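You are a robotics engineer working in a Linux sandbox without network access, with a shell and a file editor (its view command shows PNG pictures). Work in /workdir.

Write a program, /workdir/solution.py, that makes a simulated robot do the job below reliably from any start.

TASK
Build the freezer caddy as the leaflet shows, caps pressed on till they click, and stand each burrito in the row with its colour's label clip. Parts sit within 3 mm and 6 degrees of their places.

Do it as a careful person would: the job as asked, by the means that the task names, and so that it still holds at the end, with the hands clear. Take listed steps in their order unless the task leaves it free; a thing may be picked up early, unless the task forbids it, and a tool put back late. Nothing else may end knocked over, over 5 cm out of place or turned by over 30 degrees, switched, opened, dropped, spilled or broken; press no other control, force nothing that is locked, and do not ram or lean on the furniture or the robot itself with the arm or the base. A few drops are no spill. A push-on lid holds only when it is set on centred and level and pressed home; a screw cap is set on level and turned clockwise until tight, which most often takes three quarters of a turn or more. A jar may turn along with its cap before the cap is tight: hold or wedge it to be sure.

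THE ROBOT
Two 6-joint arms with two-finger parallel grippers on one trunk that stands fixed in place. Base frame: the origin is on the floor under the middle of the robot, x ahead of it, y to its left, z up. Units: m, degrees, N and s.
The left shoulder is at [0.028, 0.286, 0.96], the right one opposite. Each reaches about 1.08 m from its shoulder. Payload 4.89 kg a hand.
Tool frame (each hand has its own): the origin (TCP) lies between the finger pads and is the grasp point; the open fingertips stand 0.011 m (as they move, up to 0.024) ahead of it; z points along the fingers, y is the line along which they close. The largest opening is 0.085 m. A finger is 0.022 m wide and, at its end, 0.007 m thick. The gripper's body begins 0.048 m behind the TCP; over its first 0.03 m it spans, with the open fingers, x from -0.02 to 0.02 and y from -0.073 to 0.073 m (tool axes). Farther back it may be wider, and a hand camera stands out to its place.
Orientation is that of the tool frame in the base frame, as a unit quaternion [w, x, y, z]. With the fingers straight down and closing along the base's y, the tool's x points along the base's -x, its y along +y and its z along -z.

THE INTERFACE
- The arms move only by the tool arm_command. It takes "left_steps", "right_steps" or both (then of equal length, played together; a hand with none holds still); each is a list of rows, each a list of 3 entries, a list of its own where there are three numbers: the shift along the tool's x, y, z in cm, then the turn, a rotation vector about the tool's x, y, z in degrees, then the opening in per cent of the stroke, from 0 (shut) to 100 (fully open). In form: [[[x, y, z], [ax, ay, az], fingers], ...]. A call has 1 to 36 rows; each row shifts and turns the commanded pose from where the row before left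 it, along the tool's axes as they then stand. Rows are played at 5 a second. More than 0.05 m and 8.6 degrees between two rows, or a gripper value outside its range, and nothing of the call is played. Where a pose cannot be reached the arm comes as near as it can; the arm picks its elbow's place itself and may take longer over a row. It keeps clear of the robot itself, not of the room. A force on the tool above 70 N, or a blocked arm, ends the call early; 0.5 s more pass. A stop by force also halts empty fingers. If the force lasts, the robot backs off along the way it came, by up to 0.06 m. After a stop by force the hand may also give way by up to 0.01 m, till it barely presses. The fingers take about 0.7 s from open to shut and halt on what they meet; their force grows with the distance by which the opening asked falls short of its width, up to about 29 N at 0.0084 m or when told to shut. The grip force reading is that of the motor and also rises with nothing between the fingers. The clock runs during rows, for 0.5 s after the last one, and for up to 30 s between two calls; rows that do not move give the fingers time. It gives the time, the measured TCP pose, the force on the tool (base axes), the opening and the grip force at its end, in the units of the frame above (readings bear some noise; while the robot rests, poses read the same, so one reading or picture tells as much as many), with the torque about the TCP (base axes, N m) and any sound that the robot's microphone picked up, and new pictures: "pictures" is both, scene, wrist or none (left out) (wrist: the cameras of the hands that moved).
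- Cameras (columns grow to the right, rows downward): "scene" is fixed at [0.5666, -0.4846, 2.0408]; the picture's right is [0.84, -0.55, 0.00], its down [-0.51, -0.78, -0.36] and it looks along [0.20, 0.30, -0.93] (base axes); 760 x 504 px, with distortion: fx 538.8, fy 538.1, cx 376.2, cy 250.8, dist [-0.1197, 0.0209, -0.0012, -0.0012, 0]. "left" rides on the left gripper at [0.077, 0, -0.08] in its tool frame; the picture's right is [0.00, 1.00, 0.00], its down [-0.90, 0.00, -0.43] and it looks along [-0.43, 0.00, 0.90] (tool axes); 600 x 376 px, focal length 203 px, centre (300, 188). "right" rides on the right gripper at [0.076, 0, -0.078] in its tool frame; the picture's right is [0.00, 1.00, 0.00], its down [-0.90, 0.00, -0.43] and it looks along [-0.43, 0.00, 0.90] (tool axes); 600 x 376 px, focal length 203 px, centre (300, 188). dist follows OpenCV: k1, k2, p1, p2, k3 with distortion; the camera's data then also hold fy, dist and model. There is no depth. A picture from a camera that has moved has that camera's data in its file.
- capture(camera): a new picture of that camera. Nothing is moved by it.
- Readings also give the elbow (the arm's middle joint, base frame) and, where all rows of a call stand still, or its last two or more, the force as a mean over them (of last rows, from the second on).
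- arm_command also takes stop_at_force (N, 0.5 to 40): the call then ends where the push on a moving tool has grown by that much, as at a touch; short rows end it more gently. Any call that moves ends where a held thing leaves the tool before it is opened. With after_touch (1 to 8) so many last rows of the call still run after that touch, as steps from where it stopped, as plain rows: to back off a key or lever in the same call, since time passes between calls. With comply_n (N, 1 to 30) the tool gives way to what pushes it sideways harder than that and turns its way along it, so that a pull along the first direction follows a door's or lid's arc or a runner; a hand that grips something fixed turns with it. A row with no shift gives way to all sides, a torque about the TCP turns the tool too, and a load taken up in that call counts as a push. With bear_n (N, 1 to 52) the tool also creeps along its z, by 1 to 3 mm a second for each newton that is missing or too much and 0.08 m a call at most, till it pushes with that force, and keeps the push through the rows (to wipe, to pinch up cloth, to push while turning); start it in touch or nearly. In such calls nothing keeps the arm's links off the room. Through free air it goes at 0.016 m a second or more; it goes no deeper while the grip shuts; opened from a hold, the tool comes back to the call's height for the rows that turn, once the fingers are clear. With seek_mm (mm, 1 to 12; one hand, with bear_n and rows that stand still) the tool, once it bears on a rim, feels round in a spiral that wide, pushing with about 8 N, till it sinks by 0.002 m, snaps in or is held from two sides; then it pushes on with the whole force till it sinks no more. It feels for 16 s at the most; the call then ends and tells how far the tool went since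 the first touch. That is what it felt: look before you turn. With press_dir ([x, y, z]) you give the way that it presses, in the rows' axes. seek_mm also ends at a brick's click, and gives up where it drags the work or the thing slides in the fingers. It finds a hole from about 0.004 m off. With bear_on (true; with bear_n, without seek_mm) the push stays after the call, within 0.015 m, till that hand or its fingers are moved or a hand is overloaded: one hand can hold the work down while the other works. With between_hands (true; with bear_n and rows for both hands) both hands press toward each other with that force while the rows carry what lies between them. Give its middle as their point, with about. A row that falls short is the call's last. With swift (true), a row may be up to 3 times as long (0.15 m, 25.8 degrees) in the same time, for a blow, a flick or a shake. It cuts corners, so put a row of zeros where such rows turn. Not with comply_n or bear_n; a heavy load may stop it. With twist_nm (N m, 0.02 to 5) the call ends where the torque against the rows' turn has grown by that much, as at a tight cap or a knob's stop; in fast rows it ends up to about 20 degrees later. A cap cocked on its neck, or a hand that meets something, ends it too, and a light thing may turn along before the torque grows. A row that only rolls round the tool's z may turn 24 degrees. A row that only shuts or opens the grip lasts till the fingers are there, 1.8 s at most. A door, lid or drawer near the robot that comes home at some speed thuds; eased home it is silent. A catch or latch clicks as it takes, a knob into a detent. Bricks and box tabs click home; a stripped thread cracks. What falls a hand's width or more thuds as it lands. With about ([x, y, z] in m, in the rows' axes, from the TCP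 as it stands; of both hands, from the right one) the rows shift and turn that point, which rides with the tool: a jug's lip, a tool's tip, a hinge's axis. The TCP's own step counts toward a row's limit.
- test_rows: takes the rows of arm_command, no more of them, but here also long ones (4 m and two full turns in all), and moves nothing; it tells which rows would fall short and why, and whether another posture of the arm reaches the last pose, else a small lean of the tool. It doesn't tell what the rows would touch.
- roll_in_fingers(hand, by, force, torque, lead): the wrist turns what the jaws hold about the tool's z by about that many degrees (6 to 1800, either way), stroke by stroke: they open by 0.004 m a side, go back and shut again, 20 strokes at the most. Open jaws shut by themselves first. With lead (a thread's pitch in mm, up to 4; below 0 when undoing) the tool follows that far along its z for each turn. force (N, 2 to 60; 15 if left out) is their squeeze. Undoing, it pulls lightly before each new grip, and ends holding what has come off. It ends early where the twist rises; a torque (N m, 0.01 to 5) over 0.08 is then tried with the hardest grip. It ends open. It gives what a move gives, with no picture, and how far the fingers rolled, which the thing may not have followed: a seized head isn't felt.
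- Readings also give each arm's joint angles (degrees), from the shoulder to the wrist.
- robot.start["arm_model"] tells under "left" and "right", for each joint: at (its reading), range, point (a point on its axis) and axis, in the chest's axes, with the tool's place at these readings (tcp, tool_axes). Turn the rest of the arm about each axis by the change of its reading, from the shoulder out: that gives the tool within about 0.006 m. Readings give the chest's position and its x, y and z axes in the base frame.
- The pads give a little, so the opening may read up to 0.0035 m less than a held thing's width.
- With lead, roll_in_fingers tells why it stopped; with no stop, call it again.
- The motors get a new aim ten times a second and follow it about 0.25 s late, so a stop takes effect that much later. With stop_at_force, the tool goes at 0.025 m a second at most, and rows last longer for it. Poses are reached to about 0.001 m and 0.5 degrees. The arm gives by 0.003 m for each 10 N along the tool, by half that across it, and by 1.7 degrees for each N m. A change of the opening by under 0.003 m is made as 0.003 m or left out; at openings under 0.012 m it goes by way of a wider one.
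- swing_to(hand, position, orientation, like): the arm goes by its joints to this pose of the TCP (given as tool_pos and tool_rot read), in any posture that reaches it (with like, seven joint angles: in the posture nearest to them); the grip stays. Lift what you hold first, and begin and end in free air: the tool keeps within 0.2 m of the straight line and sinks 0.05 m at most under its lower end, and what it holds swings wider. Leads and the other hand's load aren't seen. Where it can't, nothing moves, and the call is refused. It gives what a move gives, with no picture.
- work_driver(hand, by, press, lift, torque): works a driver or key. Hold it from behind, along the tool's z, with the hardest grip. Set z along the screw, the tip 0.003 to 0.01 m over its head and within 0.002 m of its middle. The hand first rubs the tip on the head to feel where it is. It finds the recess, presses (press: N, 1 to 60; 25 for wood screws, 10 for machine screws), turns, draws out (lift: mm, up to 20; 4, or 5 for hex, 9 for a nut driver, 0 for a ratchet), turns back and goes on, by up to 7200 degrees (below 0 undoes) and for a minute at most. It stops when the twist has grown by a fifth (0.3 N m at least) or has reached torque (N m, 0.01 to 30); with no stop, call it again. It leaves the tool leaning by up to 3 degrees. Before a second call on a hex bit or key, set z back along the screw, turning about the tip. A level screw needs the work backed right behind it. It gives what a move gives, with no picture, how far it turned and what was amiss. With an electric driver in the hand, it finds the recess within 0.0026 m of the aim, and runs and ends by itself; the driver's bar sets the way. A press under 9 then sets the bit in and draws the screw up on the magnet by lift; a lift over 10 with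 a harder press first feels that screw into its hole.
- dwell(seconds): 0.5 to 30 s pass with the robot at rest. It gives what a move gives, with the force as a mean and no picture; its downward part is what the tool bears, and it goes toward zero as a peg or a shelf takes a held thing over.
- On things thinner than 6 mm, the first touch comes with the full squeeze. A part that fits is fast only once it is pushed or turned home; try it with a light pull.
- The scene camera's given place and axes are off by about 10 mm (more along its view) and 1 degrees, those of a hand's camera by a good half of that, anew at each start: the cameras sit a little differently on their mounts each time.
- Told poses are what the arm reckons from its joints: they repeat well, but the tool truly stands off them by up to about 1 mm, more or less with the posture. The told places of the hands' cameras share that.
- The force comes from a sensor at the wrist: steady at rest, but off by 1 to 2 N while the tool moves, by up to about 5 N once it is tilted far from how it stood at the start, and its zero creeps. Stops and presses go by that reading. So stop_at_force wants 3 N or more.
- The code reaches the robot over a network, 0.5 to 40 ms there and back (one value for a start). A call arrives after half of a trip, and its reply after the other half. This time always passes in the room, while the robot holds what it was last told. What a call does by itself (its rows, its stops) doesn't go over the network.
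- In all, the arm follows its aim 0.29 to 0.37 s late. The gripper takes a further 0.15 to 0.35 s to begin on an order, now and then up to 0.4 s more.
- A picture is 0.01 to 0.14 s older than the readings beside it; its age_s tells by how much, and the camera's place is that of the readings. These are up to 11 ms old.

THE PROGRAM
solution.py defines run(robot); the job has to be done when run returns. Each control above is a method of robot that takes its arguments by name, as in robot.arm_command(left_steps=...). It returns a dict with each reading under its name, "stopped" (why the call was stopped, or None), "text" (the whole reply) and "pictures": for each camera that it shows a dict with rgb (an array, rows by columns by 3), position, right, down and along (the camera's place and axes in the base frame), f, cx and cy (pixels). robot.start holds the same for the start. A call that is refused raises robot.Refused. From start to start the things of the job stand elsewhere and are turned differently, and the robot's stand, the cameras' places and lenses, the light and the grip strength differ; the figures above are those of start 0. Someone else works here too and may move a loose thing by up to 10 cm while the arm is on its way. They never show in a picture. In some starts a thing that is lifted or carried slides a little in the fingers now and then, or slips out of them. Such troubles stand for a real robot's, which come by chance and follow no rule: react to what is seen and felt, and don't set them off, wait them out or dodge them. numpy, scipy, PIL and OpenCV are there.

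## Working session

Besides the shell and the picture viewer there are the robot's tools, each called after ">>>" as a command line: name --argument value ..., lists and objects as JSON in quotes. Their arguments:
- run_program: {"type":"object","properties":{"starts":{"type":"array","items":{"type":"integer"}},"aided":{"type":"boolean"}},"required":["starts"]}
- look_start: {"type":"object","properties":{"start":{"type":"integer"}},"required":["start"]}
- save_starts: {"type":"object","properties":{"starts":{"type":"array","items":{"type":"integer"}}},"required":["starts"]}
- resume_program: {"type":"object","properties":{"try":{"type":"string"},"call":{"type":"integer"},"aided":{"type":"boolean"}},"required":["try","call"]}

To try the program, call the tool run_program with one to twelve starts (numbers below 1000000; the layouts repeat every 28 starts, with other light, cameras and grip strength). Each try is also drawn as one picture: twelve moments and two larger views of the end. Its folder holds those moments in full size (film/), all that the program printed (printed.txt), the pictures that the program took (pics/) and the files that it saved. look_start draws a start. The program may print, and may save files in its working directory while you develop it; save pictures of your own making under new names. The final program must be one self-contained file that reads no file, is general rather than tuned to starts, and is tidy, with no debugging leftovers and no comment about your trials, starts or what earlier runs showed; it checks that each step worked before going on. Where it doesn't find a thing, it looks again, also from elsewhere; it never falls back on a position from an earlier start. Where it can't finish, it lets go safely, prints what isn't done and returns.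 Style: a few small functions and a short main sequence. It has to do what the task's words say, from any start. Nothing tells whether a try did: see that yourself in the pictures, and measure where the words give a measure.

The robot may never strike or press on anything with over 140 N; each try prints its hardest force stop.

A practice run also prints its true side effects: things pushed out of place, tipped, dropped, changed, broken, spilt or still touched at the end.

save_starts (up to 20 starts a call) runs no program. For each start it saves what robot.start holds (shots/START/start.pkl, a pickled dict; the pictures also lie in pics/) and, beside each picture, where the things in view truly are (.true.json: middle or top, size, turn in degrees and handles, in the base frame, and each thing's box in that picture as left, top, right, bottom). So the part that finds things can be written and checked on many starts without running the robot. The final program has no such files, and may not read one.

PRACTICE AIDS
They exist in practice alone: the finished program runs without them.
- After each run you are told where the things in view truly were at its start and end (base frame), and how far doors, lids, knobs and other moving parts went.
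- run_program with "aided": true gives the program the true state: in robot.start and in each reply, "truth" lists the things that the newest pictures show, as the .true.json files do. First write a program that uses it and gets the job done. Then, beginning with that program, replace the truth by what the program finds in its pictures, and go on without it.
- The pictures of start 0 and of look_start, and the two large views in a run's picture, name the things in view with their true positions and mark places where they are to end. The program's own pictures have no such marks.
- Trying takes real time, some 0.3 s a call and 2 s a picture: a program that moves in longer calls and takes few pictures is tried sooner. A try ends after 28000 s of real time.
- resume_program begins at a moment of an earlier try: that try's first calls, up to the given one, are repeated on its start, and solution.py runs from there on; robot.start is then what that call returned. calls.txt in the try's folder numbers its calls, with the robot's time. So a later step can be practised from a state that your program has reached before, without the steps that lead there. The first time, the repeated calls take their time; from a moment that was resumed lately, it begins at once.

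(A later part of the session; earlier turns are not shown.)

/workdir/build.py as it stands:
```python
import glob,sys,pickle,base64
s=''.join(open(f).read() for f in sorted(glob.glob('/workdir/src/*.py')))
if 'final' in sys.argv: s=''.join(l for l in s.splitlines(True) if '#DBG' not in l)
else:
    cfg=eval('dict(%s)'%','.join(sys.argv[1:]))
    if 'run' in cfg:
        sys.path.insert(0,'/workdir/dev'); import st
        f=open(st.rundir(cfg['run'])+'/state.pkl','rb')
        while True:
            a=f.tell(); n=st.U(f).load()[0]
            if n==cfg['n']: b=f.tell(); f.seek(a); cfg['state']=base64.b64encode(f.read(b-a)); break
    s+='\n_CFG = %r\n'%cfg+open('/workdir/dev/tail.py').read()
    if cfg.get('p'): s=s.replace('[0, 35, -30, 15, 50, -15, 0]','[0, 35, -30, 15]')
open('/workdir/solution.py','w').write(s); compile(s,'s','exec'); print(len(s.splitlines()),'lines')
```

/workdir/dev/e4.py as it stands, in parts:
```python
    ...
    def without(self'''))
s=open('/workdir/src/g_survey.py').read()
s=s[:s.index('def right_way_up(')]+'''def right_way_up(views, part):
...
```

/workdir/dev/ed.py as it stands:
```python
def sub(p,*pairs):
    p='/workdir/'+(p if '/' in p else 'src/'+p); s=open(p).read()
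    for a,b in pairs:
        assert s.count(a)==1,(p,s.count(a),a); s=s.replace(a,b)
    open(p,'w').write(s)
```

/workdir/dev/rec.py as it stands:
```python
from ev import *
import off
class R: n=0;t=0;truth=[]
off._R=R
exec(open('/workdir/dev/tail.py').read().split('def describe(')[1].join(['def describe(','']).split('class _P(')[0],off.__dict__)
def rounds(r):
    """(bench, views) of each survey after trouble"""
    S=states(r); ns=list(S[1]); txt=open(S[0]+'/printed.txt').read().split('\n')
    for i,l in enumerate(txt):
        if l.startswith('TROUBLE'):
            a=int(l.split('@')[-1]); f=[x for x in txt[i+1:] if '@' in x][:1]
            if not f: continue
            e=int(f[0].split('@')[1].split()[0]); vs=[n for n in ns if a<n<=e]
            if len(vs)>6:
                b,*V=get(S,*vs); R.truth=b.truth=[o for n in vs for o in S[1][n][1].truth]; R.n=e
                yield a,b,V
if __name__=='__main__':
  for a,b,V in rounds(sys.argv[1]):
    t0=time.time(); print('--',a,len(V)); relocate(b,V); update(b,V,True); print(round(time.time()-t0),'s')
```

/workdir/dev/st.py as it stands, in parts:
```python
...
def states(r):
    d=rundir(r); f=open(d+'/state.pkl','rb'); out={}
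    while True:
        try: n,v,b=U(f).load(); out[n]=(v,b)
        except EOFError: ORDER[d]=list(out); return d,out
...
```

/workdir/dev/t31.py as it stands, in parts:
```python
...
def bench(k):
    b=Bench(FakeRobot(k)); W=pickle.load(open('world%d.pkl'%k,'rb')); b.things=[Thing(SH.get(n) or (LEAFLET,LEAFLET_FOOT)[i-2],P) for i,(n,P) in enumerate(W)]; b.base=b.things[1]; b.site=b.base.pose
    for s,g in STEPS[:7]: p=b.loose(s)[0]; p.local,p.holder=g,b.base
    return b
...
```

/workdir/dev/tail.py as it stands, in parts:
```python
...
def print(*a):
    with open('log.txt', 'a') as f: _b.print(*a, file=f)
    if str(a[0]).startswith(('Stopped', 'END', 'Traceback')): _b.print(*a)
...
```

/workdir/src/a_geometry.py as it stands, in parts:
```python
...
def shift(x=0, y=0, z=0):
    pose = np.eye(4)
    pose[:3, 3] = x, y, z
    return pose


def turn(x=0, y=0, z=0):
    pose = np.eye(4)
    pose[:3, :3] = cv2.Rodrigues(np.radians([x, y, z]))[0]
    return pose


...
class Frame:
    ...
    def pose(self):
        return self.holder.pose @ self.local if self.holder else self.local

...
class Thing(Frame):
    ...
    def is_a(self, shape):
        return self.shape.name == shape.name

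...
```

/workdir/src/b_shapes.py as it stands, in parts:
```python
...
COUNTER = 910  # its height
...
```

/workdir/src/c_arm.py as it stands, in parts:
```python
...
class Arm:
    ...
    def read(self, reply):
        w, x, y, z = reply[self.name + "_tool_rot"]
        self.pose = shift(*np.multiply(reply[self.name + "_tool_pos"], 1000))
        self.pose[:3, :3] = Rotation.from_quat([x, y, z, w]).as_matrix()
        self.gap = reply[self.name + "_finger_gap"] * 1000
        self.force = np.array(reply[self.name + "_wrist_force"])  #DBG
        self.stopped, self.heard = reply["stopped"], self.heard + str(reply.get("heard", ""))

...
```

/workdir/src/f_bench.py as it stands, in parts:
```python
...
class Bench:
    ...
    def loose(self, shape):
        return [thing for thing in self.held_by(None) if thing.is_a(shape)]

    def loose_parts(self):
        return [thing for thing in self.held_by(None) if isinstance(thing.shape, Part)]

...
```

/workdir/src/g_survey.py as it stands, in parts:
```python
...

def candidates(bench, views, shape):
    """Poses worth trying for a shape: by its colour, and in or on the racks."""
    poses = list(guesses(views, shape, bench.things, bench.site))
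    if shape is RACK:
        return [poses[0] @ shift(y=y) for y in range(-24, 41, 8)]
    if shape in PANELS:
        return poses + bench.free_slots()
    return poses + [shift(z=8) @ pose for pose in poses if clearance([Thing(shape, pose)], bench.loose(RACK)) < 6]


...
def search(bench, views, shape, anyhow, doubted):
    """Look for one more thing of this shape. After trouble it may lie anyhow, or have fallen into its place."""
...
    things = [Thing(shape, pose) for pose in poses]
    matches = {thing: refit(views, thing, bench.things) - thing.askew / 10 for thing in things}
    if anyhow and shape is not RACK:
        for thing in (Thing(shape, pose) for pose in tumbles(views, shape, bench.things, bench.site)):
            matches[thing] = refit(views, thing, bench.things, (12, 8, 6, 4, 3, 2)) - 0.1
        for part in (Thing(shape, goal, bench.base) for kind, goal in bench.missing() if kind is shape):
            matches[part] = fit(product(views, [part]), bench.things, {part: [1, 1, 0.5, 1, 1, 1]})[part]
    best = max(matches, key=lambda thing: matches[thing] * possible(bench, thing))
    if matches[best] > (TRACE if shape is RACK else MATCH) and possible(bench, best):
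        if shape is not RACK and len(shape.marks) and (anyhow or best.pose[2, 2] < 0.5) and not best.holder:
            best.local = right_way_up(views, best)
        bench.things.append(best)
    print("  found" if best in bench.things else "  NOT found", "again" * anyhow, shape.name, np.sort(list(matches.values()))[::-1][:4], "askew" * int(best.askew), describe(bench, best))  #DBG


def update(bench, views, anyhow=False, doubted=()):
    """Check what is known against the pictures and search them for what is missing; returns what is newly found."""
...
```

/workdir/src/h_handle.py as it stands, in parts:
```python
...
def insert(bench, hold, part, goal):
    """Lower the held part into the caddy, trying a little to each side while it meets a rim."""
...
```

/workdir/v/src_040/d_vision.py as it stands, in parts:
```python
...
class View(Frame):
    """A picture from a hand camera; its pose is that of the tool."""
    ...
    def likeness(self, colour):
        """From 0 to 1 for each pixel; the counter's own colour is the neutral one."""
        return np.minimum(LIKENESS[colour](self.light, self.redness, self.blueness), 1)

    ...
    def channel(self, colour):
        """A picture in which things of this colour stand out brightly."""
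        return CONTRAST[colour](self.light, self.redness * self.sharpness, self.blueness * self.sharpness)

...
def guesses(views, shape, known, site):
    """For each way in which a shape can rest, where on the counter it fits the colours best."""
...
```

```bash
cd /workdir && python - <<'EOF'
import sys
sys.path.insert(0,'/workdir/dev')
from ed import sub
sub('g_survey.py',('''def candidates(bench, views, shape):
    """Poses worth trying for a shape: by its colour, and in or on the racks."""
    poses = list(guesses(views, shape, bench.things, bench.site))
''','''def levelled(thing):
    """The nearest pose in which a thing would rest on the counter."""
    choices = [(thing.pose @ twin @ inv(rest), rest) for twin, rest in product(thing.shape.twins, thing.shape.rests)]
    floor, rest = max(choices, key=lambda choice: choice[0][2, 2])
    return shift(*thing.pose[:2, 3], COUNTER) @ turn(z=np.degrees(np.arctan2(floor[1, 0], floor[0, 0]))) @ rest


def candidates(bench, views, shape, earlier):
    """Poses worth trying for a shape: by its colour, level where it seemed askew, and in or on the racks."""
    poses = [*guesses(views, shape, bench.things, bench.site), *(levelled(thing) for thing in earlier if thing.askew)]
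'''),('''    poses = candidates(bench, views, shape) + [thing.pose for thing in doubted if thing.is_a(shape)]
''','''    earlier = [thing for thing in doubted if thing.is_a(shape)]
    poses = candidates(bench, views, shape, earlier) + [thing.pose for thing in earlier]
'''))
EOF
python build.py; cat dev/t105.py; grep "found again" runs/043_start169/log.txt | cut -c1-130; sed -n '/^def search/,/^def update/p' src/g_survey.py | grep DBG
```

```text
1796 lines
# replay the first survey after each slip
from rec import *
import re,gc
def rounds2(r):
    S=states(r); ns=list(S[1]); f=S[0]+'/log.txt'; txt=open(f if os.path.exists(f) else S[0]+'/printed.txt').read().split('\n')
    for i,l in enumerate(txt):
        if l.startswith('TROUBLE') and ('slipped' in l or 'not where' in l or 'did not stay' in l):
            a=int(l.split('@')[-1]); f=[x for x in txt[i+1:] if '@' in x][:1]
            if not f: continue
            e=int(f[0].split('@')[1].split()[0]); vs=[n for n in ns if a<n<=e][:14]
            if len(vs)>6:
                b,*V=get(S,*vs); R.truth=b.truth=[o for n in vs for o in S[1][n][1].truth]; R.n=e
                old=[x for x in txt[i+1:i+12] if 'found again' in x and '@%d'%e in x]
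                yield a,b,V,old
                for v in V: v.light=v.redness=v.blueness=v.sharpness=v.raw=None
                View.likeness.cache_clear(); View.channel.cache_clear(); gc.collect()
out=[]; off.print=lambda *a:out.append(' '.join(map(str,a)))
for r in sys.argv[1:]:
  for a,b,V,old in rounds2(r):
    out.clear(); t0=time.time(); relocate(b,V); update(b,V,True)
    for l in out:
        if 'found' in l: print(r,a,re.sub(r' +',' ',re.sub(r'@\d+ t\d+|found again|tilt.*','',l)),'%.0fs'%(time.time()-t0),'| old',[re.findall(r'\[([\d.]+)',x)[0] for x in old],flush=True)
  found again green clip [0.66 0.65 0.58 0.51] askew @347 t923 (246 -98 14 up+y yaw -172) 
  found again green clip [0.72 0.71 0.71 0.63] askew @364 t1017 (247 -98 14 up+y yaw -173) 
  found again green clip [0.68 0.68 0.68 0.67] askew @453 t1308 (194 -99 13 up+y yaw -173) 
  found again green clip [0.72 0.72 0.72 0.7 ] askew @471 t1409 (193 -98 14 up-y yaw 5) 
  found again green clip [0.81 0.73 0.73 0.73]  @514 t1566 (220 -93 13 up+y yaw -175) 
  found again green clip [0.91 0.86 0.79 0.79]  @531 t1661 (220 -92 13 up+y yaw -175) 
    print("  found" if best in bench.things else "  NOT found", "again" * anyhow, shape.name, np.sort(list(matches.values()))[::-1][:4], "askew" * int(best.askew), describe(bench, best))  #DBG
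```

```bash
cd /workdir/v && cat > ../dev/t111.py <<'EOF'
# replay the second pass of each survey that ended with something askew
from rec import *
import re,gc
out=[]; off.print=lambda *a:out.append(' '.join(map(str,a)))
for r in sys.argv[1:]:
    S=states(r); ns=list(S[1]); f=S[0]+'/log.txt'; txt=open(f).read().split('\n'); a=int(min(ns))-1; seen=[]
    for l in txt:
        if l.startswith('TROUBLE'): a=int(l.split('@')[-1]); seen=[]
        if 'found again' in l and 'NOT' not in l:
            e=int(l.split('@')[1].split()[0])
            if seen and e!=seen[0] and e not in seen and 'askew' in l:
                vs=[n for n in ns if a<n<=e][-24:]; b,*V=get(S,*vs); R.truth=b.truth=[o for n in vs for o in S[1][n][1].truth]; R.n=e
                for k in b.loose(RACK):
                    if (inv(b.site)@k.pose)[0,3]>0: k.shape=RACK_WITH_PLATE
                out.clear(); update(b,V,True,[t for t in b.loose_parts() if t.askew])
                c=lambda l:re.sub(r' +',' ',re.sub(r'@\d+ t\d+|found again','',l))
                print(r,e,'OLD',re.sub(r'\[([\d.]+)[\d. ]*\]',r'\1',c(l),count=1)[:75],'NEW',*[re.sub(r'\[([\d.]+)[\d. ]*\]',r'\1',c(x),count=1)[:95] for x in out if 'found' in x],flush=True)
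                for v in V: v.light=v.redness=v.blueness=v.sharpness=v.raw=None
                View.likeness.cache_clear(); View.channel.cache_clear(); gc.collect()
            seen.append(e)
EOF
export OMP_NUM_THREADS=1; timeout 560 python ../dev/t111.py 043_start169 039_start145 036_start30 036_start37 035_start1 035_start12 > mc_a.txt 2>&1 & timeout 560 python ../dev/t111.py 036_start46 036_start51 035_start16 035_start25 > mc_b.txt 2>&1; wait;  cat mc_a.txt mc_b.txt | cut -c1-210
```

```text
043_start169 364 OLD  green clip 0.72 askew (247 -98 14 up+y yaw -173)  NEW  green clip 0.74 (246 -97 13 up+y yaw -175) 
043_start169 471 OLD  green clip 0.72 askew (193 -98 14 up-y yaw 5)  NEW  green clip 0.77 (194 -100 13 up+y yaw -174) 
039_start145 354 OLD  cap 0.77 askew (-21 -115 7 up+z yaw -131)  NEW
036_start30 159 OLD  end panel 0.77 askew (-220 -106 34 up-y yaw -177) TRUE[-0.5 -0.7 0.2] tilt NEW  end panel 0.77 askew (-220 -106 34 up-y yaw -177) TRUE[-0.5 -0.7 0.3] tilt 90
036_start30 479 OLD  long divider 0.81 askew (4 15 75 up-y yaw -172) TRUE[-0.5 0.1 0. ] tilt 53 NEW  long divider 0.81 askew (4 15 75 up+y yaw 8) TRUE[-0.5 0.1 0. ] tilt 53  NOT short divider 0.46 (235 -114 38 
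036_start30 628 OLD  short divider 0.62 askew (42 -1 44 up-y yaw -96) TRUE[-0.6 0.2 -0.3] tilt  NEW  short divider 0.62 askew (42 -1 44 up-y yaw -96) TRUE[-0.6 0.2 -0.3] tilt 82
036_start37 192 OLD  side panel 0.86 askew (-4 -63 42 up+z yaw 1) TRUE[-0. -0.1 0.1] tilt 0 NEW
036_start37 651 OLD  green clip 0.8 askew (258 137 4 up-y yaw 129) TRUE[-1.7 -1.5 1.3] tilt 90 NEW  green clip 0.82 (258 136 5 up+y yaw -51) TRUE[-1.6 -0.9 0. ] tilt 90
036_start37 930 OLD  red burrito 0.56 askew (-137 -84 23 up-y yaw -65) TRUE[ 0.5 -0. -0.4] tilt NEW  red burrito 0.56 askew (-137 -84 23 up+y yaw 115) TRUE[ 0.5 -0.1 -0.4] tilt 90
035_start1 105 OLD  side panel 0.9 askew (-92 35 42 up+z yaw 2) TRUE[-0.4 -0.1 0.4] tilt 0 NEW  side panel 0.83 askew (-92 35 42 up+z yaw -178) TRUE[-0.4 -0. 0.3] tilt 0
035_start1 187 OLD  side panel 0.8 askew (-75 -37 42 up+z yaw -4) TRUE[ 0. -0.1 0.5] tilt 0 NEW  side panel 0.8 askew (-75 -37 42 up+z yaw -4) TRUE[ 0.1 -0.1 0.4] tilt 0
035_start1 576 OLD  short divider 0.76 askew (60 -13 73 up+y yaw -136) TRUE[-0.7 0.4 0.5] tilt NEW  rack 0.59 (226 -34 0 up+z yaw 1)   NOT end panel 0.02 (3 -36 38 up+z yaw 12) TRUE[ -2.4 -12.3 4. ] tilt 0  sho
035_start12 102 OLD  side panel 0.78 askew (-167 -0 40 up+z yaw -1) TRUE[ 0.5 -0.7 0.1] tilt 2 NEW  side panel 0.78 askew (-167 0 40 up+z yaw 179) TRUE[ 0.5 -0.7 0.2] tilt 2
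035_start12 183 OLD  side panel 0.82 askew (-109 -20 53 up+z yaw -2) TRUE[ 0.1 0.4 -0.7] tilt 8 NEW  side panel 0.82 askew (-109 -20 53 up+z yaw -2) TRUE[ 0.1 0.3 -0.7] tilt 8
035_start12 270 OLD  end panel 0.82 askew (-183 -46 34 up+y yaw -152) TRUE[ 0.1 0.5 -0.2] tilt  NEW  end panel 0.83 askew (-183 -46 34 up+y yaw -152) TRUE[ 0.1 0.5 -0.2] tilt 90
035_start12 371 OLD  end panel 0.81 askew (-130 -104 19 up-y yaw -8) TRUE[ 0.3 -0.6 -0.6] tilt  NEW  end panel 0.81 askew (-130 -104 19 up-y yaw -8) TRUE[ 0.3 -0.6 -0.6] tilt 90
035_start12 469 OLD  short divider 0.77 askew (217 -60 29 up+y yaw -0) TRUE[-0.1 -0.2 -0.2] til NEW  short divider 0.78 askew (217 -60 29 up-y yaw 180) TRUE[-0.1 -0.2 -0.2] tilt 48
035_start12 568 OLD  short divider 0.8 askew (154 -15 28 up+z yaw -172) TRUE[ 0.2 0.2 -0.1] til NEW  short divider 0.81 askew (154 -15 28 up+z yaw -172) TRUE[ 0.2 0.2 -0.1] tilt 44
036_start46 861 OLD  red clip 0.89 askew (4 -55 73 up+z yaw 2) TRUE[ 0.3 -0.2 0.5] tilt 0 NEW  cap 0.64 (232 -45 12 up+y yaw 80) 
036_start46 1293 OLD  green burrito 0.68 askew (56 30 66 up+z yaw 1) TRUE[-2.3 -0.5 0.7] tilt 18 NEW  cap 0.61 (224 -48 20 up+y yaw -89) 
036_start51 258 OLD  end panel 0.89 askew (-152 -21 28 up-y yaw -21) TRUE[-0.4 0.2 -1.4] tilt 9 NEW  end panel 0.83 askew (-152 -21 28 up-y yaw -21) TRUE[-0.4 0.2 -1.4] tilt 92
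036_start51 436 OLD  long divider 0.77 askew (124 16 74 up+z yaw 176) TRUE[-0.1 0.4 -0.6] tilt  NEW  long divider 0.76 askew (124 16 74 up+z yaw 176) TRUE[-0.1 0.4 -0.6] tilt 39
036_start51 775 OLD  red clip 0.92 askew (0 -55 74 up+z yaw -0) TRUE[-0.1 -0.1 -0.6] tilt 0 NEW
036_start51 841 OLD  green clip 0.76 askew (370 81 5 up-y yaw -96) TRUE[0.4 0.3 0.1] tilt 90 NEW  green clip 0.85 (370 81 5 up+y yaw 84) TRUE[0.5 0.4 0. ] tilt 90
036_start51 1074 OLD  red burrito 0.51 askew (-7 -9 95 up-y yaw -106) TRUE[ 1. -0.1 -0.4] tilt 1 NEW  red burrito 0.51 askew (-7 -9 95 up-y yaw 74) TRUE[ 0.9 -0.4 -0.1] tilt 108
036_start51 1190 OLD  green burrito 0.68 askew (-39 9 94 up+x yaw 170) TRUE[-2. -0.3 -1.3] tilt  NEW  green burrito 0.43 askew (-39 9 94 up+x yaw 170) TRUE[-1.9 -0.2 -1.4] tilt 86
036_start51 1249 OLD  green burrito 0.44 askew (-129 36 56 up+z yaw -35) TRUE[-0.2 1.3 -2.2] til NEW  green burrito 0.51 askew (-129 36 56 up+z yaw -99) TRUE[-0.1 1.2 -2.3] tilt 34
035_start16 102 OLD  side panel 0.74 askew (-179 -8 32 up+y yaw 0) TRUE[ 0.5 -0.1 -0.5] tilt 48 NEW  side panel 0.74 askew (-179 -8 31 up+y yaw 0) TRUE[ 0.5 -0.1 -0.5] tilt 48
035_start16 184 OLD  side panel 0.77 askew (-81 -41 42 up+z yaw 2) TRUE[-0.6 -0.1 -0.8] tilt 18 NEW  side panel 0.76 askew (-81 -41 42 up+z yaw 2) TRUE[-0.6 -0.1 -0.8] tilt 18
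035_start16 268 OLD  end panel 0.9 askew (-156 -26 23 up+y yaw 180) TRUE[ 0.3 -0.8 -0.5] tilt 9 NEW  end panel 0.82 askew (-156 -26 23 up+y yaw 180) TRUE[ 0.3 -0.8 -0.6] tilt 90
035_start16 374 OLD  end panel 0.9 askew (-134 -50 9 up+y yaw 93) TRUE[-0. -0.8 -0.6] tilt 77 NEW  end panel 0.9 askew (-134 -50 9 up+y yaw 93) TRUE[-0. -0.8 -0.6] tilt 77
035_start16 545 OLD  short divider 0.76 askew (128 -61 34 up+z yaw 26) TRUE[-0.3 -0.1 -0.5] til NEW  short divider 0.76 askew (128 -61 33 up+z yaw 26) TRUE[-0.3 -0.1 -0.5] tilt 20
035_start16 682 OLD  short divider 0.77 askew (106 21 47 up+x yaw -162) TRUE[ 0.2 0.2 -0.4] til NEW  short divider 0.78 askew (106 21 47 up+x yaw -162) TRUE[ 0.2 0.3 -0.4] tilt 78
035_start16 784 OLD  long divider 0.77 askew (166 15 33 up+y yaw 150) TRUE[ 0.1 -1.1 -0.8] tilt NEW  long divider 0.77 askew (166 15 33 up+y yaw 150) TRUE[ 0.2 -1.1 -0.8] tilt 83
035_start25 106 OLD  side panel 0.84 askew (-45 16 14 up-y yaw -179) TRUE[-0.1 -0.2 0.1] tilt 9 NEW  side panel 0.84 askew (-45 16 14 up-y yaw -179) TRUE[-0.1 -0.2 0.1] tilt 90
```

```bash
cd /workdir && python build.py final && python dev/lint.py; wc -l solution.py; awk 'length>120' solution.py | wc -l; cp solution.py v/final_2.py; cat solution.py | sed -n 1,420p
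```

```text
1664 lines
unused ['_']
long fit 33
occupancy ['layer', 'layer']
long outline 28
1664 lines 159 functions
1664 solution.py
0
"""Build the freezer caddy and fill it, with two arms and their hand cameras.

The things on the counter are found by fitting their shapes to the pictures. Each of the leaflet's steps is then
planned, done by sight and touch, and checked. After any trouble the counter is looked over again from other places.

Lengths are in mm, angles in degrees, poses are 4 x 4 matrices in the robot's base frame.
The caddy's own frame lies on the counter under its middle: x to the right, y to the back.
"""
from collections import namedtuple
from contextlib import suppress
from functools import lru_cache, partial
from heapq import heappop, heappush
from itertools import islice, product, takewhile

import cv2
import numpy as np
from numpy.linalg import inv, norm
from scipy.ndimage import gaussian_filter, maximum_filter, maximum_filter1d
from scipy.spatial.transform import Rotation


class Trouble(Exception):
    """A step did not work out."""


class Misplanned(Trouble):
    """A closer look has shown that a step needs another plan."""


# ---------------------------------------------------------------- poses

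def shift(x=0, y=0, z=0):
    pose = np.eye(4)
    pose[:3, 3] = x, y, z
    return pose


def turn(x=0, y=0, z=0):
    pose = np.eye(4)
    pose[:3, :3] = cv2.Rodrigues(np.radians([x, y, z]))[0]
    return pose


def nudge(amounts):
    """The pose for six numbers: a shift and a rotation vector."""
    return shift(*amounts[:3]) @ turn(*amounts[3:])


def offset(a, b):
    """The six numbers that lead from pose a to pose b, in a's axes."""
    step = inv(a) @ b
    return np.r_[step[:3, 3], Rotation.from_matrix(step[:3, :3]).as_rotvec(degrees=True)]


def within(a, b, distance, angle):
    way = offset(a, b)
    return norm(way[:3]) <= distance and norm(way[3:]) <= angle


def turned(pose, motion):
    """The pose after a motion about its own origin, along the outer axes."""
    return shift(*pose[:3, 3]) @ motion @ shift(*-pose[:3, 3]) @ pose


def placed(pose, points):
    return points @ pose[:3, :3].T + pose[:3, 3]


STILL = np.eye(4)
DOWN = turn(y=180)  # fingers down, camera on the side of -x


def pointing(heading, tilt):
    """A tool orientation whose fingers lean by tilt toward heading."""
    return turn(z=heading) @ turn(y=-tilt) @ DOWN


class Frame:
    """A pose, given relative to whatever holds it."""

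    def __init__(self, local, holder=None):
        self.local, self.holder = local, holder

    @property
    def pose(self):
        return self.holder.pose @ self.local if self.holder else self.local

    def attach(self, holder):
        self.local, self.holder = inv(holder.pose) @ self.pose if holder else self.pose, holder


class Thing(Frame):
    brush = 0  # how far fingers that reach for it may push into its neighbours

    def __init__(self, shape, local, holder=None):
        super().__init__(local, holder)
        self.shape = shape

    def is_a(self, shape):
        return self.shape.name == shape.name

    @property
    def askew(self):
        """Whether it lies otherwise than on a level surface."""
        ups = [(twin @ inv(rest))[:3, 2] for twin, rest in product(self.shape.twins, self.shape.rests)]
        return (ups @ self.pose[2, :3]).max() < 1 - 1e-9


# ---------------------------------------------------------------- shapes

def block(x, y, z):
    """The corners of a box; a side is a range, or a width about zero."""
    return np.array(list(product(*[s if np.ndim(s) else (-s / 2, s / 2) for s in (x, y, z)])), float)


def lathe(profile, x=0, y=0):
    angles = np.radians(np.arange(0, 360, 15))
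    return np.array([(x + r * np.cos(a), y + r * np.sin(a), z) for r, z in profile for a in angles])


class Shape:
    """Convex pieces. Their boxes, with edges rounded off, stand in for them in tests of room and sight.

    Only the exact pieces are matched to pictures. The rests are the ways in which it can lie on the counter,
    the twins the turns that leave it as it is."""

    def __init__(self, name, colour, exact, rough=(), rounding=0, rests=(STILL,), twins=(STILL,)):
        self.name, self.colour, self.rounding, self.rests, self.twins = name, colour, rounding, rests, twins
        self.exact, self.pieces = exact, [*exact, *rough]
        low, high = np.array([p.min(0) for p in self.pieces]), np.array([p.max(0) for p in self.pieces])
        self.middles, self.halves = (low + high) / 2, (high - low) / 2
        self.corners = np.vstack(self.pieces)
        self.radius = norm(self.corners, axis=1).max()

    def distance(self, points):
        outside = abs(points[:, None] - self.middles) - self.halves + self.rounding
        return (norm(np.maximum(outside, 0), axis=2) + np.minimum(outside.max(2), 0)).min(1) - self.rounding

    def entry(self, eye, rays):
        """After how many of its lengths each ray meets each piece."""
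        rays = np.where(abs(rays) < 1e-6, 1e-6, rays)[:, None]
        middle, half = (self.middles - eye) / rays, (self.halves - self.rounding / 6) / abs(rays)
        near, far = (middle - half).max(2), (middle + half).min(2)
        return np.where((near < far) & (far > 0), near, np.inf)

    @lru_cache(None)
    def balls(self):
        """Balls that fill the shape, as rows of x, y, z and radius."""
        balls = []
        for middle, half in zip(self.middles, self.halves):
            radius = half.min()
            axes = [np.linspace(radius - h, h - radius, int(np.ceil(2 * (h - radius) / max(radius, 6))) + 1)
                    for h in half]
            balls += [(*(middle + p), radius) for p in product(*axes)]
            balls += [(*(middle + p), self.rounding) for p in block(*2 * (half - self.rounding))]
        return np.unique(np.round(balls, 2), axis=0)


def clearance(movers, obstacles):
    """The least distance between two sets of things, up to 40 mm."""
    centres = np.vstack([placed(mover.pose, mover.shape.balls()[:, :3]) for mover in movers])
    radii = np.concatenate([mover.shape.balls()[:, 3] for mover in movers])
    least = 40
    for thing in obstacles:
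        pose = thing.pose
        near = norm(centres - pose[:3, 3], axis=1) < thing.shape.radius + radii + max(least, 0)
        if near.any():
            least = min(least, (thing.shape.distance((centres[near] - pose[:3, 3]) @ pose[:3, :3]) - radii[near]).min())
    return least


# ---------------------------------------------------------------- the robot's shapes

OPEN = 85
PAD = [(10.8, -38), (10.8, -4), (9.5, -0.9), (6.5, 0.4)]  # half of a finger's outline, back from its tip
FOREARM = Shape("forearm", "", [block(80, 80, (0, 435))], rounding=40)
WRIST_BEAM = Shape("wrist", "", [block(84, 230, 84)], rounding=38)
WRIST_JOINT = Shape("wrist", "", [block((-58, 142), 84, 84)], rounding=34)
PALM = Shape("palm", "", [block(78, 78, (-300, -74))], rounding=30)
FITTINGS = Shape("camera and plug", "", [block((35, 100), 42, (-118, -72)), block((-57, -26), 38, (-122, -74))])


def fingertip(gap):
    """How far the fingertips stand ahead of the tool point."""
    return np.sqrt(57 ** 2 - (gap / 2 - 5.7) ** 2) - 32.5


@lru_cache(None)
def fingers(gap):
    half, tip = gap / 2 + 0.3, fingertip(gap)
    pads = [np.array([(side * x, s * y, tip + z) for x, z in PAD for side in (-1, 1) for y in (half, half + 6.4)])
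            for s in (-1, 1)]
    links = [block(40, max(gap + 62, 124), (-80, tip - 66))]
    for s in (-1, 1):
        links += [block(15, (s * (half + 6), s * (half + 12)), (tip - 38, tip - 6)),
                  block(34, (s * half * 0.75, s * (half + 27)), (tip - 51, tip - 39)),
                  block(39, (s * half * 0.4, s * (half + 36)), (tip - 66, tip - 51))]
    return Shape("fingers", "black", pads, links)


# ---------------------------------------------------------------- the kit

# graze is how far the shut fingertips may seem to reach into what the part lies on
Grasp = namedtuple("Grasp", "pose width opening cost graze", defaults=[0])


def grasp(point, heading, tilt, beyond, width, opening, cost=0):
    """A grasp whose fingertips reach this far beyond a point of the part."""
    return Grasp(shift(*point) @ pointing(heading, tilt) @ shift(z=beyond - fingertip(width)), width, opening, cost)


class Part(Shape):
    """A shape to be put into the caddy.

    marks tell its top from its bottom: each is a pale point, followed by points in full colour. They lie on face.
    sag is how far it may come to hang lower by sliding in the fingers.
    dither is how far along and across it is shifted at a rim that it meets on its way home.
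    drops are the heights from which it may slide home, skews the angles by which closing fingers may turn it."""

    def __init__(self, name, colour, exact, rests, twins, grasps, dither,
                 marks=(), face=(0, 1, 0), sag=0, rounding=0, drops=(0,), skews=()):
        super().__init__(name, colour, exact, rounding=rounding, rests=rests, twins=twins)
        self.grasps, self.marks, self.face, self.sag, self.drops = grasps, np.array(marks, float), face, sag, drops
        self.skews = sorted([0, *skews, *np.negative(skews)], key=abs)
        pattern = [(0, 0), (1, 0), (-1, 0), (0, 1), (0, -1), (2, 0), (-2, 0), (1, 1), (-1, -1), (0, 2), (0, -2)]
        self.offsets = list(dict.fromkeys((x * dither[0], y * dither[1]) for x, y in pattern))


HALF_TURN = [STILL, turn(z=180)]
ANY_TURN = [turn(z=angle) for angle in range(0, 360, 15)]


def panel(name, colour, length, notches, ears=0):
    pieces = [block(length, 4, 60)] + [block(length + 2 * ears, 4, (10.5, 30))] * (ears > 0)
    spots = [x for x in (0, 6, -12, -24, 24, -51, -60) if abs(x) < length / 2 - 20]
    from_top = [grasp((x * (np.sign(tilt) or 1), 0, 30 - depth), 0, tilt, depth, 4, 21, abs(x) / 4 + 14 - depth)
                for tilt in (0, 15, -15, 25, -25, 35, -35, 45, -45) for x in spots for depth in (14, 8)]
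    from_below = [grip._replace(pose=turn(y=180) @ grip.pose) for grip in from_top[::3]]
    from_ends = [grasp((side * (12 - length / 2), 0, z), 0, side * tilt, 10, 4, 21, 20)
                 for side in (1, -1) for tilt in (60, 90, 120) for z in (0, 15, -15)]
    at_corners = [grasp((side * (5 - length / 2 - ears * (z > 0)), 0, z), 0, side * (90 - 2 * z + tilt), 4, 4, 14, 60)
                  for side in (1, -1) for z in (24, -24) for tilt in (0, 25, -25, 50, -50)]
    by_edges = [grasp((x, 0, depth + abs(tilt) / 8), 0, tilt, 0, 60, opening,
                      abs(x) / 4 + abs(tilt) / 2 + depth + OPEN - opening)
                for x in (0, -20, 20, -40, 40, -56, 56, -70, 70) if abs(x) < length / 2 - 10
                for tilt in (0, 15, -15, 30, -30) for depth in (-8, -2.3) for opening in (76, 70)]
    by_edges = [grip._replace(pose=turn(x=-90) @ grip.pose, graze=5) for grip in by_edges]
    marks = [[(x + aside, 1, z) for aside in (0, -7, 7)]
             for x, depth in notches for z in np.linspace(depth, np.sign(depth) * 27, 5)]
    return Part(name, colour, pieces, [shift(z=38), shift(z=2) @ turn(x=90)], HALF_TURN,
                from_top + from_below + from_ends + at_corners + by_edges, (2, 1.5), marks, sag=25, skews=(3, 6))


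def cap():
    grasps = [grasp((0, 0, -5 + 11 * abs(np.sin(np.radians(tilt)))), 0, tilt, 0, 24, 38)
              for tilt in (0, 10, 20, 30, 40, 50, -15, -30)]
    grasps += [grasp((0, 0, 0), 0, tilt, 7, 24, 38) for tilt in (90, 130, -130, 150, 180)]
    profile = [(12, -8), (12, 6.3), (11.5, 7.5), (10.3, 8)]
    rests = [shift(z=8), shift(z=12) @ turn(x=90), shift(z=8) @ turn(x=180)]
    hole = [[point, (0, 0, -6)] for point in lathe([(8, -8)])]
    return Part("cap", "black", [lathe(profile)], rests, ANY_TURN, grasps, (1.5, 1.5), hole, (0, 0, -1), rounding=4)


def clip(colour):
    by_faces = [grasp((0, 0, 9), 0, tilt, 8, 10, 22) for tilt in (0, 15, 30, 45, -15, -30, 60, -60)]
    by_faces += [grasp((0, 0, 0), 0, tilt, 4, 10, 22) for tilt in (90, -90, 135, -135, 180)]
    by_ends = [grasp((0, y, z), heading, tilt * heading / 90, 0, 40, 54, 80) for heading in (90, -90)
               for y, z, tilt in ((0, 3, 0), (3, 6, 20), (2, 4, 35), (-5.5, 2, 45),
                                  (-5, 1, 55), (-2, 0, 90), (-5.5, 0, 135), (0, -3, 180))]
    rests = [shift(z=17), shift(z=5) @ turn(x=90)]
    label = [[(x, 5, z), (x, 5, -z)] for x in range(-14, 15, 2) for z in (7, 9, 11)]
    body = np.r_[block(40, 9.6, (-13, 17)), block(38, 9, (-15.2, 0))]
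    return Part(colour + " clip", colour, [body], rests, HALF_TURN, by_faces + by_ends, (0, 1.2), label,
                drops=(0, 4, 8))


def burrito(colour):
    roll = lathe([(r, z * end) for r, z in ((21, 40), (19.8, 47), (17, 52.5), (11, 55)) for end in (-1, 1)])
    grasps = [grasp((0, 0, z), 0, tilt * side, beyond, 42, 52, abs(z - 30) / 4 + 12 - beyond)
              for z in (35, 28, 10) for tilt in (30, 37, 45, 60, 90) for side in (1, -1) for beyond in (12, 6)]
    twins = [twin @ end for twin in ANY_TURN for end in (STILL, turn(x=180))]
    return Part(colour + " burrito", colour, [roll], [shift(z=21) @ turn(x=90)], twins, grasps, (3, 3),
                sag=8, rounding=19, drops=(0, 8, 16, 24), skews=(10, 20, 30, 40))


def rack_with(slots):
    ribs = [block(90, (y - 9, y + 9), (8, 31)) for y in slots]
    return Shape("rack", "wood", [block(90, 200, (0, 8)), *ribs], [block(118, (-82.5, -78.5), (8, 33))])


COUNTER = 910  # its height
CORNERS = list(product((-1, 1), (1, -1)))
SLOTS = (75, 25, -25, -75)  # one rack has a mere plate in place of the last
TOP = Shape("counter", "", [block(3000, 3000, (-100, 0))])
LEAFLET = Shape("leaflet", "paper", [block(420, (-1, 150), (0, 297))])
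LEAFLET_FOOT = Shape("leaflet", "paper", [block(420, (0, 170), (0, 2)), block(420, (40, 170), (0, 60))])
RACK, RACK_WITH_PLATE = rack_with(SLOTS), rack_with(SLOTS[:-1])
RACK_LOAD = Shape("whatever stands in a rack", "wood", [block(184, (y - 3, y + 3), (8, 68)) for y in SLOTS])
BASE = Shape("base", "grey", [block(199.6, 143.6, (0, 12))]
             + [block((76.2 * x, 91.8 * x), (48.3 * y, 63.7 * y), (12, 72)) for x, y in CORNERS]
             + [lathe([(4, 72), (4, 77), (3.5, 79), (2, 80.5)], 86 * x, 58 * y) for x, y in CORNERS])
SIDE_PANEL = panel("side panel", "blue", 161, [(-28, 13), (28, 13)])
END_PANEL = panel("end panel", "blue", 105, [(0, 13)])
SHORT_DIVIDER = panel("short divider", "white", 107, [(0, 3)], ears=10.5)
LONG_DIVIDER = panel("long divider", "white", 163, [(-28, -3), (28, -3)], ears=10.5)
PANELS = SIDE_PANEL, END_PANEL, SHORT_DIVIDER, LONG_DIVIDER
CAP = cap()
RED_CLIP, GREEN_CLIP = clip("red"), clip("green")
RED_BURRITO, GREEN_BURRITO = burrito("red"), burrito("green")

# The leaflet's steps: what goes where in the caddy's frame.
STEPS = ([(SIDE_PANEL, shift(0, y, 42)) for y in (56, -56)]
         + [(END_PANEL, shift(x, 0, 42) @ turn(z=90)) for x in (84, -84)]
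         + [(SHORT_DIVIDER, shift(x, 0, 42) @ turn(z=90)) for x in (-28, 28)]
         + [(LONG_DIVIDER, shift(0, 0, 42))]
         + [(CAP, shift(86 * x, 58 * y, 80.5)) for x, y in CORNERS]
         + [(RED_CLIP, shift(0, -56, 73)), (GREEN_CLIP, shift(0, 56, 73))]
         + [(RED_BURRITO, shift(x, -28, 67)) for x in (56, 0, -56)]
         + [(GREEN_BURRITO, shift(x, 28, 67)) for x in (-56, 0, 56)])

# Large things are looked for first, since a part of one could pass for a small one.
SEARCH_ORDER = ([RACK] * 2 + [SIDE_PANEL] * 2 + [END_PANEL] * 2 + [LONG_DIVIDER] + [SHORT_DIVIDER] * 2
                + [RED_BURRITO] * 3 + [GREEN_BURRITO] * 3 + [RED_CLIP, GREEN_CLIP] + [CAP] * 4)


# ---------------------------------------------------------------- arms

UPPER, FORE, WRIST, SIDE, HAND = 425, 392, 100, 134, 242  # link lengths


def camera_pose(picture):
    pose = shift(*np.multiply(picture["position"], 1000))
    axes = np.column_stack([picture[key] for key in ("right", "down", "along")])
    pose[:3, :3] = Rotation.from_matrix(axes).as_matrix()
    return pose


class Arm:
    """One arm: its readings, its kinematics and its moves.

    A posture is (heading, shoulder, elbow, hand pitch, hand lean, hand spin)."""

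    def __init__(self, robot, name):
        self.robot, self.name, self.side = robot, name, 1 if name == "left" else -1
        self.foot = shift(60, 420 * self.side, 960)
        self.home = shift(450, 380 * self.side, 1200) @ DOWN
        self.opening, self.grasp, self.sag, self.cast, self.heard = OPEN, None, 0, None, ""
        self.pressed = []  # the poses from which it has begun to drag things
        self.read(robot.start)
        self.told_mount = inv(self.pose) @ camera_pose(robot.start["pictures"][name])
        self.mount = Frame(self.told_mount)

    def read(self, reply):
        w, x, y, z = reply[self.name + "_tool_rot"]
        self.pose = shift(*np.multiply(reply[self.name + "_tool_pos"], 1000))
        self.pose[:3, :3] = Rotation.from_quat([x, y, z, w]).as_matrix()
        self.gap = reply[self.name + "_finger_gap"] * 1000
        self.stopped, self.heard = reply["stopped"], self.heard + str(reply.get("heard", ""))

    def posture(self, pose):
        wrist = placed(inv(self.foot) @ pose, np.array([0, 0, -HAND]))
        out = np.sqrt(max(wrist[0] ** 2 + wrist[1] ** 2 - SIDE ** 2, 1))
        heading = np.degrees(np.arctan2(wrist[1], wrist[0]) + self.side * np.arctan2(SIDE, out))
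        hand = turn(z=-heading) @ pose @ DOWN
        pitch, lean = np.arctan2(hand[0, 2], hand[2, 2]), -np.arcsin(np.clip(hand[1, 2], -1, 1))
        spin = np.arctan2(hand[1, 0], hand[1, 1])
        out, up = out - WRIST * np.cos(pitch), wrist[2] + WRIST * np.sin(pitch)
        elbow = np.arccos(np.clip((out ** 2 + up ** 2 - UPPER ** 2 - FORE ** 2) / (2 * UPPER * FORE), -1, 1))
        shoulder = np.arctan2(out, up) - np.arctan2(FORE * np.sin(elbow), UPPER + FORE * np.cos(elbow))
        return np.r_[heading, np.degrees([shoulder, elbow, pitch, lean, spin])]

    def links(self, posture):
        """The poses of forearm, wrist and tool."""
        heading, shoulder, elbow, pitch, lean, spin = posture
        forearm = self.foot @ turn(z=heading) @ turn(y=shoulder) @ shift(z=UPPER) @ turn(y=elbow)
        wrist = forearm @ shift(0, -self.side * SIDE, FORE) @ turn(y=pitch - shoulder - elbow)
        return forearm, wrist, wrist @ shift(WRIST) @ turn(x=lean) @ turn(z=spin) @ DOWN @ shift(z=HAND)

    def body(self, posture, gap):
        """The arm's parts, the fingers first."""
        forearm, wrist, tool = self.links(posture)
        return [Thing(fingers(round(gap)), tool), Thing(FITTINGS, tool), Thing(PALM, tool), Thing(WRIST_JOINT, wrist),
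                Thing(WRIST_BEAM, wrist @ shift(y=self.side * SIDE / 2)), Thing(FOREARM, forearm)]

    def reaches(self, pose, slack=0):
        _, _, elbow, _, lean, spin = self.posture(pose)
        return 13 - slack < elbow < 150 + slack and abs(lean) < 70 + slack and abs(spin) < 168 + slack

    def strain(self, pose):
        """How awkward a pose is for the arm."""
        _, _, elbow, _, _, spin = self.posture(pose)
        tilt, roll = np.degrees(np.arccos(np.clip(-pose[2, 2], -1, 1))), abs(np.degrees(np.arcsin(pose[2, 1])))
        return tilt / 6 + tilt ** 2 / 200 + roll + max(28 - elbow, 0) + abs(spin) / 20 + max(abs(spin) - 130, 0) / 2

    def looking(self, target, orientation, distance):
        """The tool pose that shows a target from this distance, or from as near as the arm reaches."""
        sight = orientation[:3, :3] @ [-0.14, 0, 0.99]
        camera = shift(*target - distance * sight - orientation[:3, 3]) @ orientation
        return self.drawn_in(camera @ shift(*-self.told_mount[:3, 3]))

    def drawn_in(self, pose):
        """The pose, brought toward the shoulder as far as is needed to reach it."""
        toward_shoulder = (self.foot - pose)[:2, 3] / 100
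        return next(filter(self.reaches, (shift(*toward_shoulder * back) @ pose for back in range(40))), pose)

    def raised(self, posture, height):
        """The posture with the shoulder turned back until the tool is this high."""
        while self.links(posture)[2][2, 3] < height and posture[1] > -30:
            posture = posture - [0, 1, 0, 0, 0, 0]
        return posture

    def arc(self, postures):
        """Tool poses, a row apart, along a path that is straight in the joints."""
        poses = []
        for a, b in zip(postures, postures[1:]):
            change = abs(b - a)
            count = int(max(change[:3].sum() / 3.5, norm(change[3:]) / 6.5 + change[0] / 8)) + 1
            shares = [0.3, *range(1, count), count - 0.3, count] if change.any() else []
            poses += [self.links(a + (b - a) * share / count)[2] for share in shares]
        return poses
```

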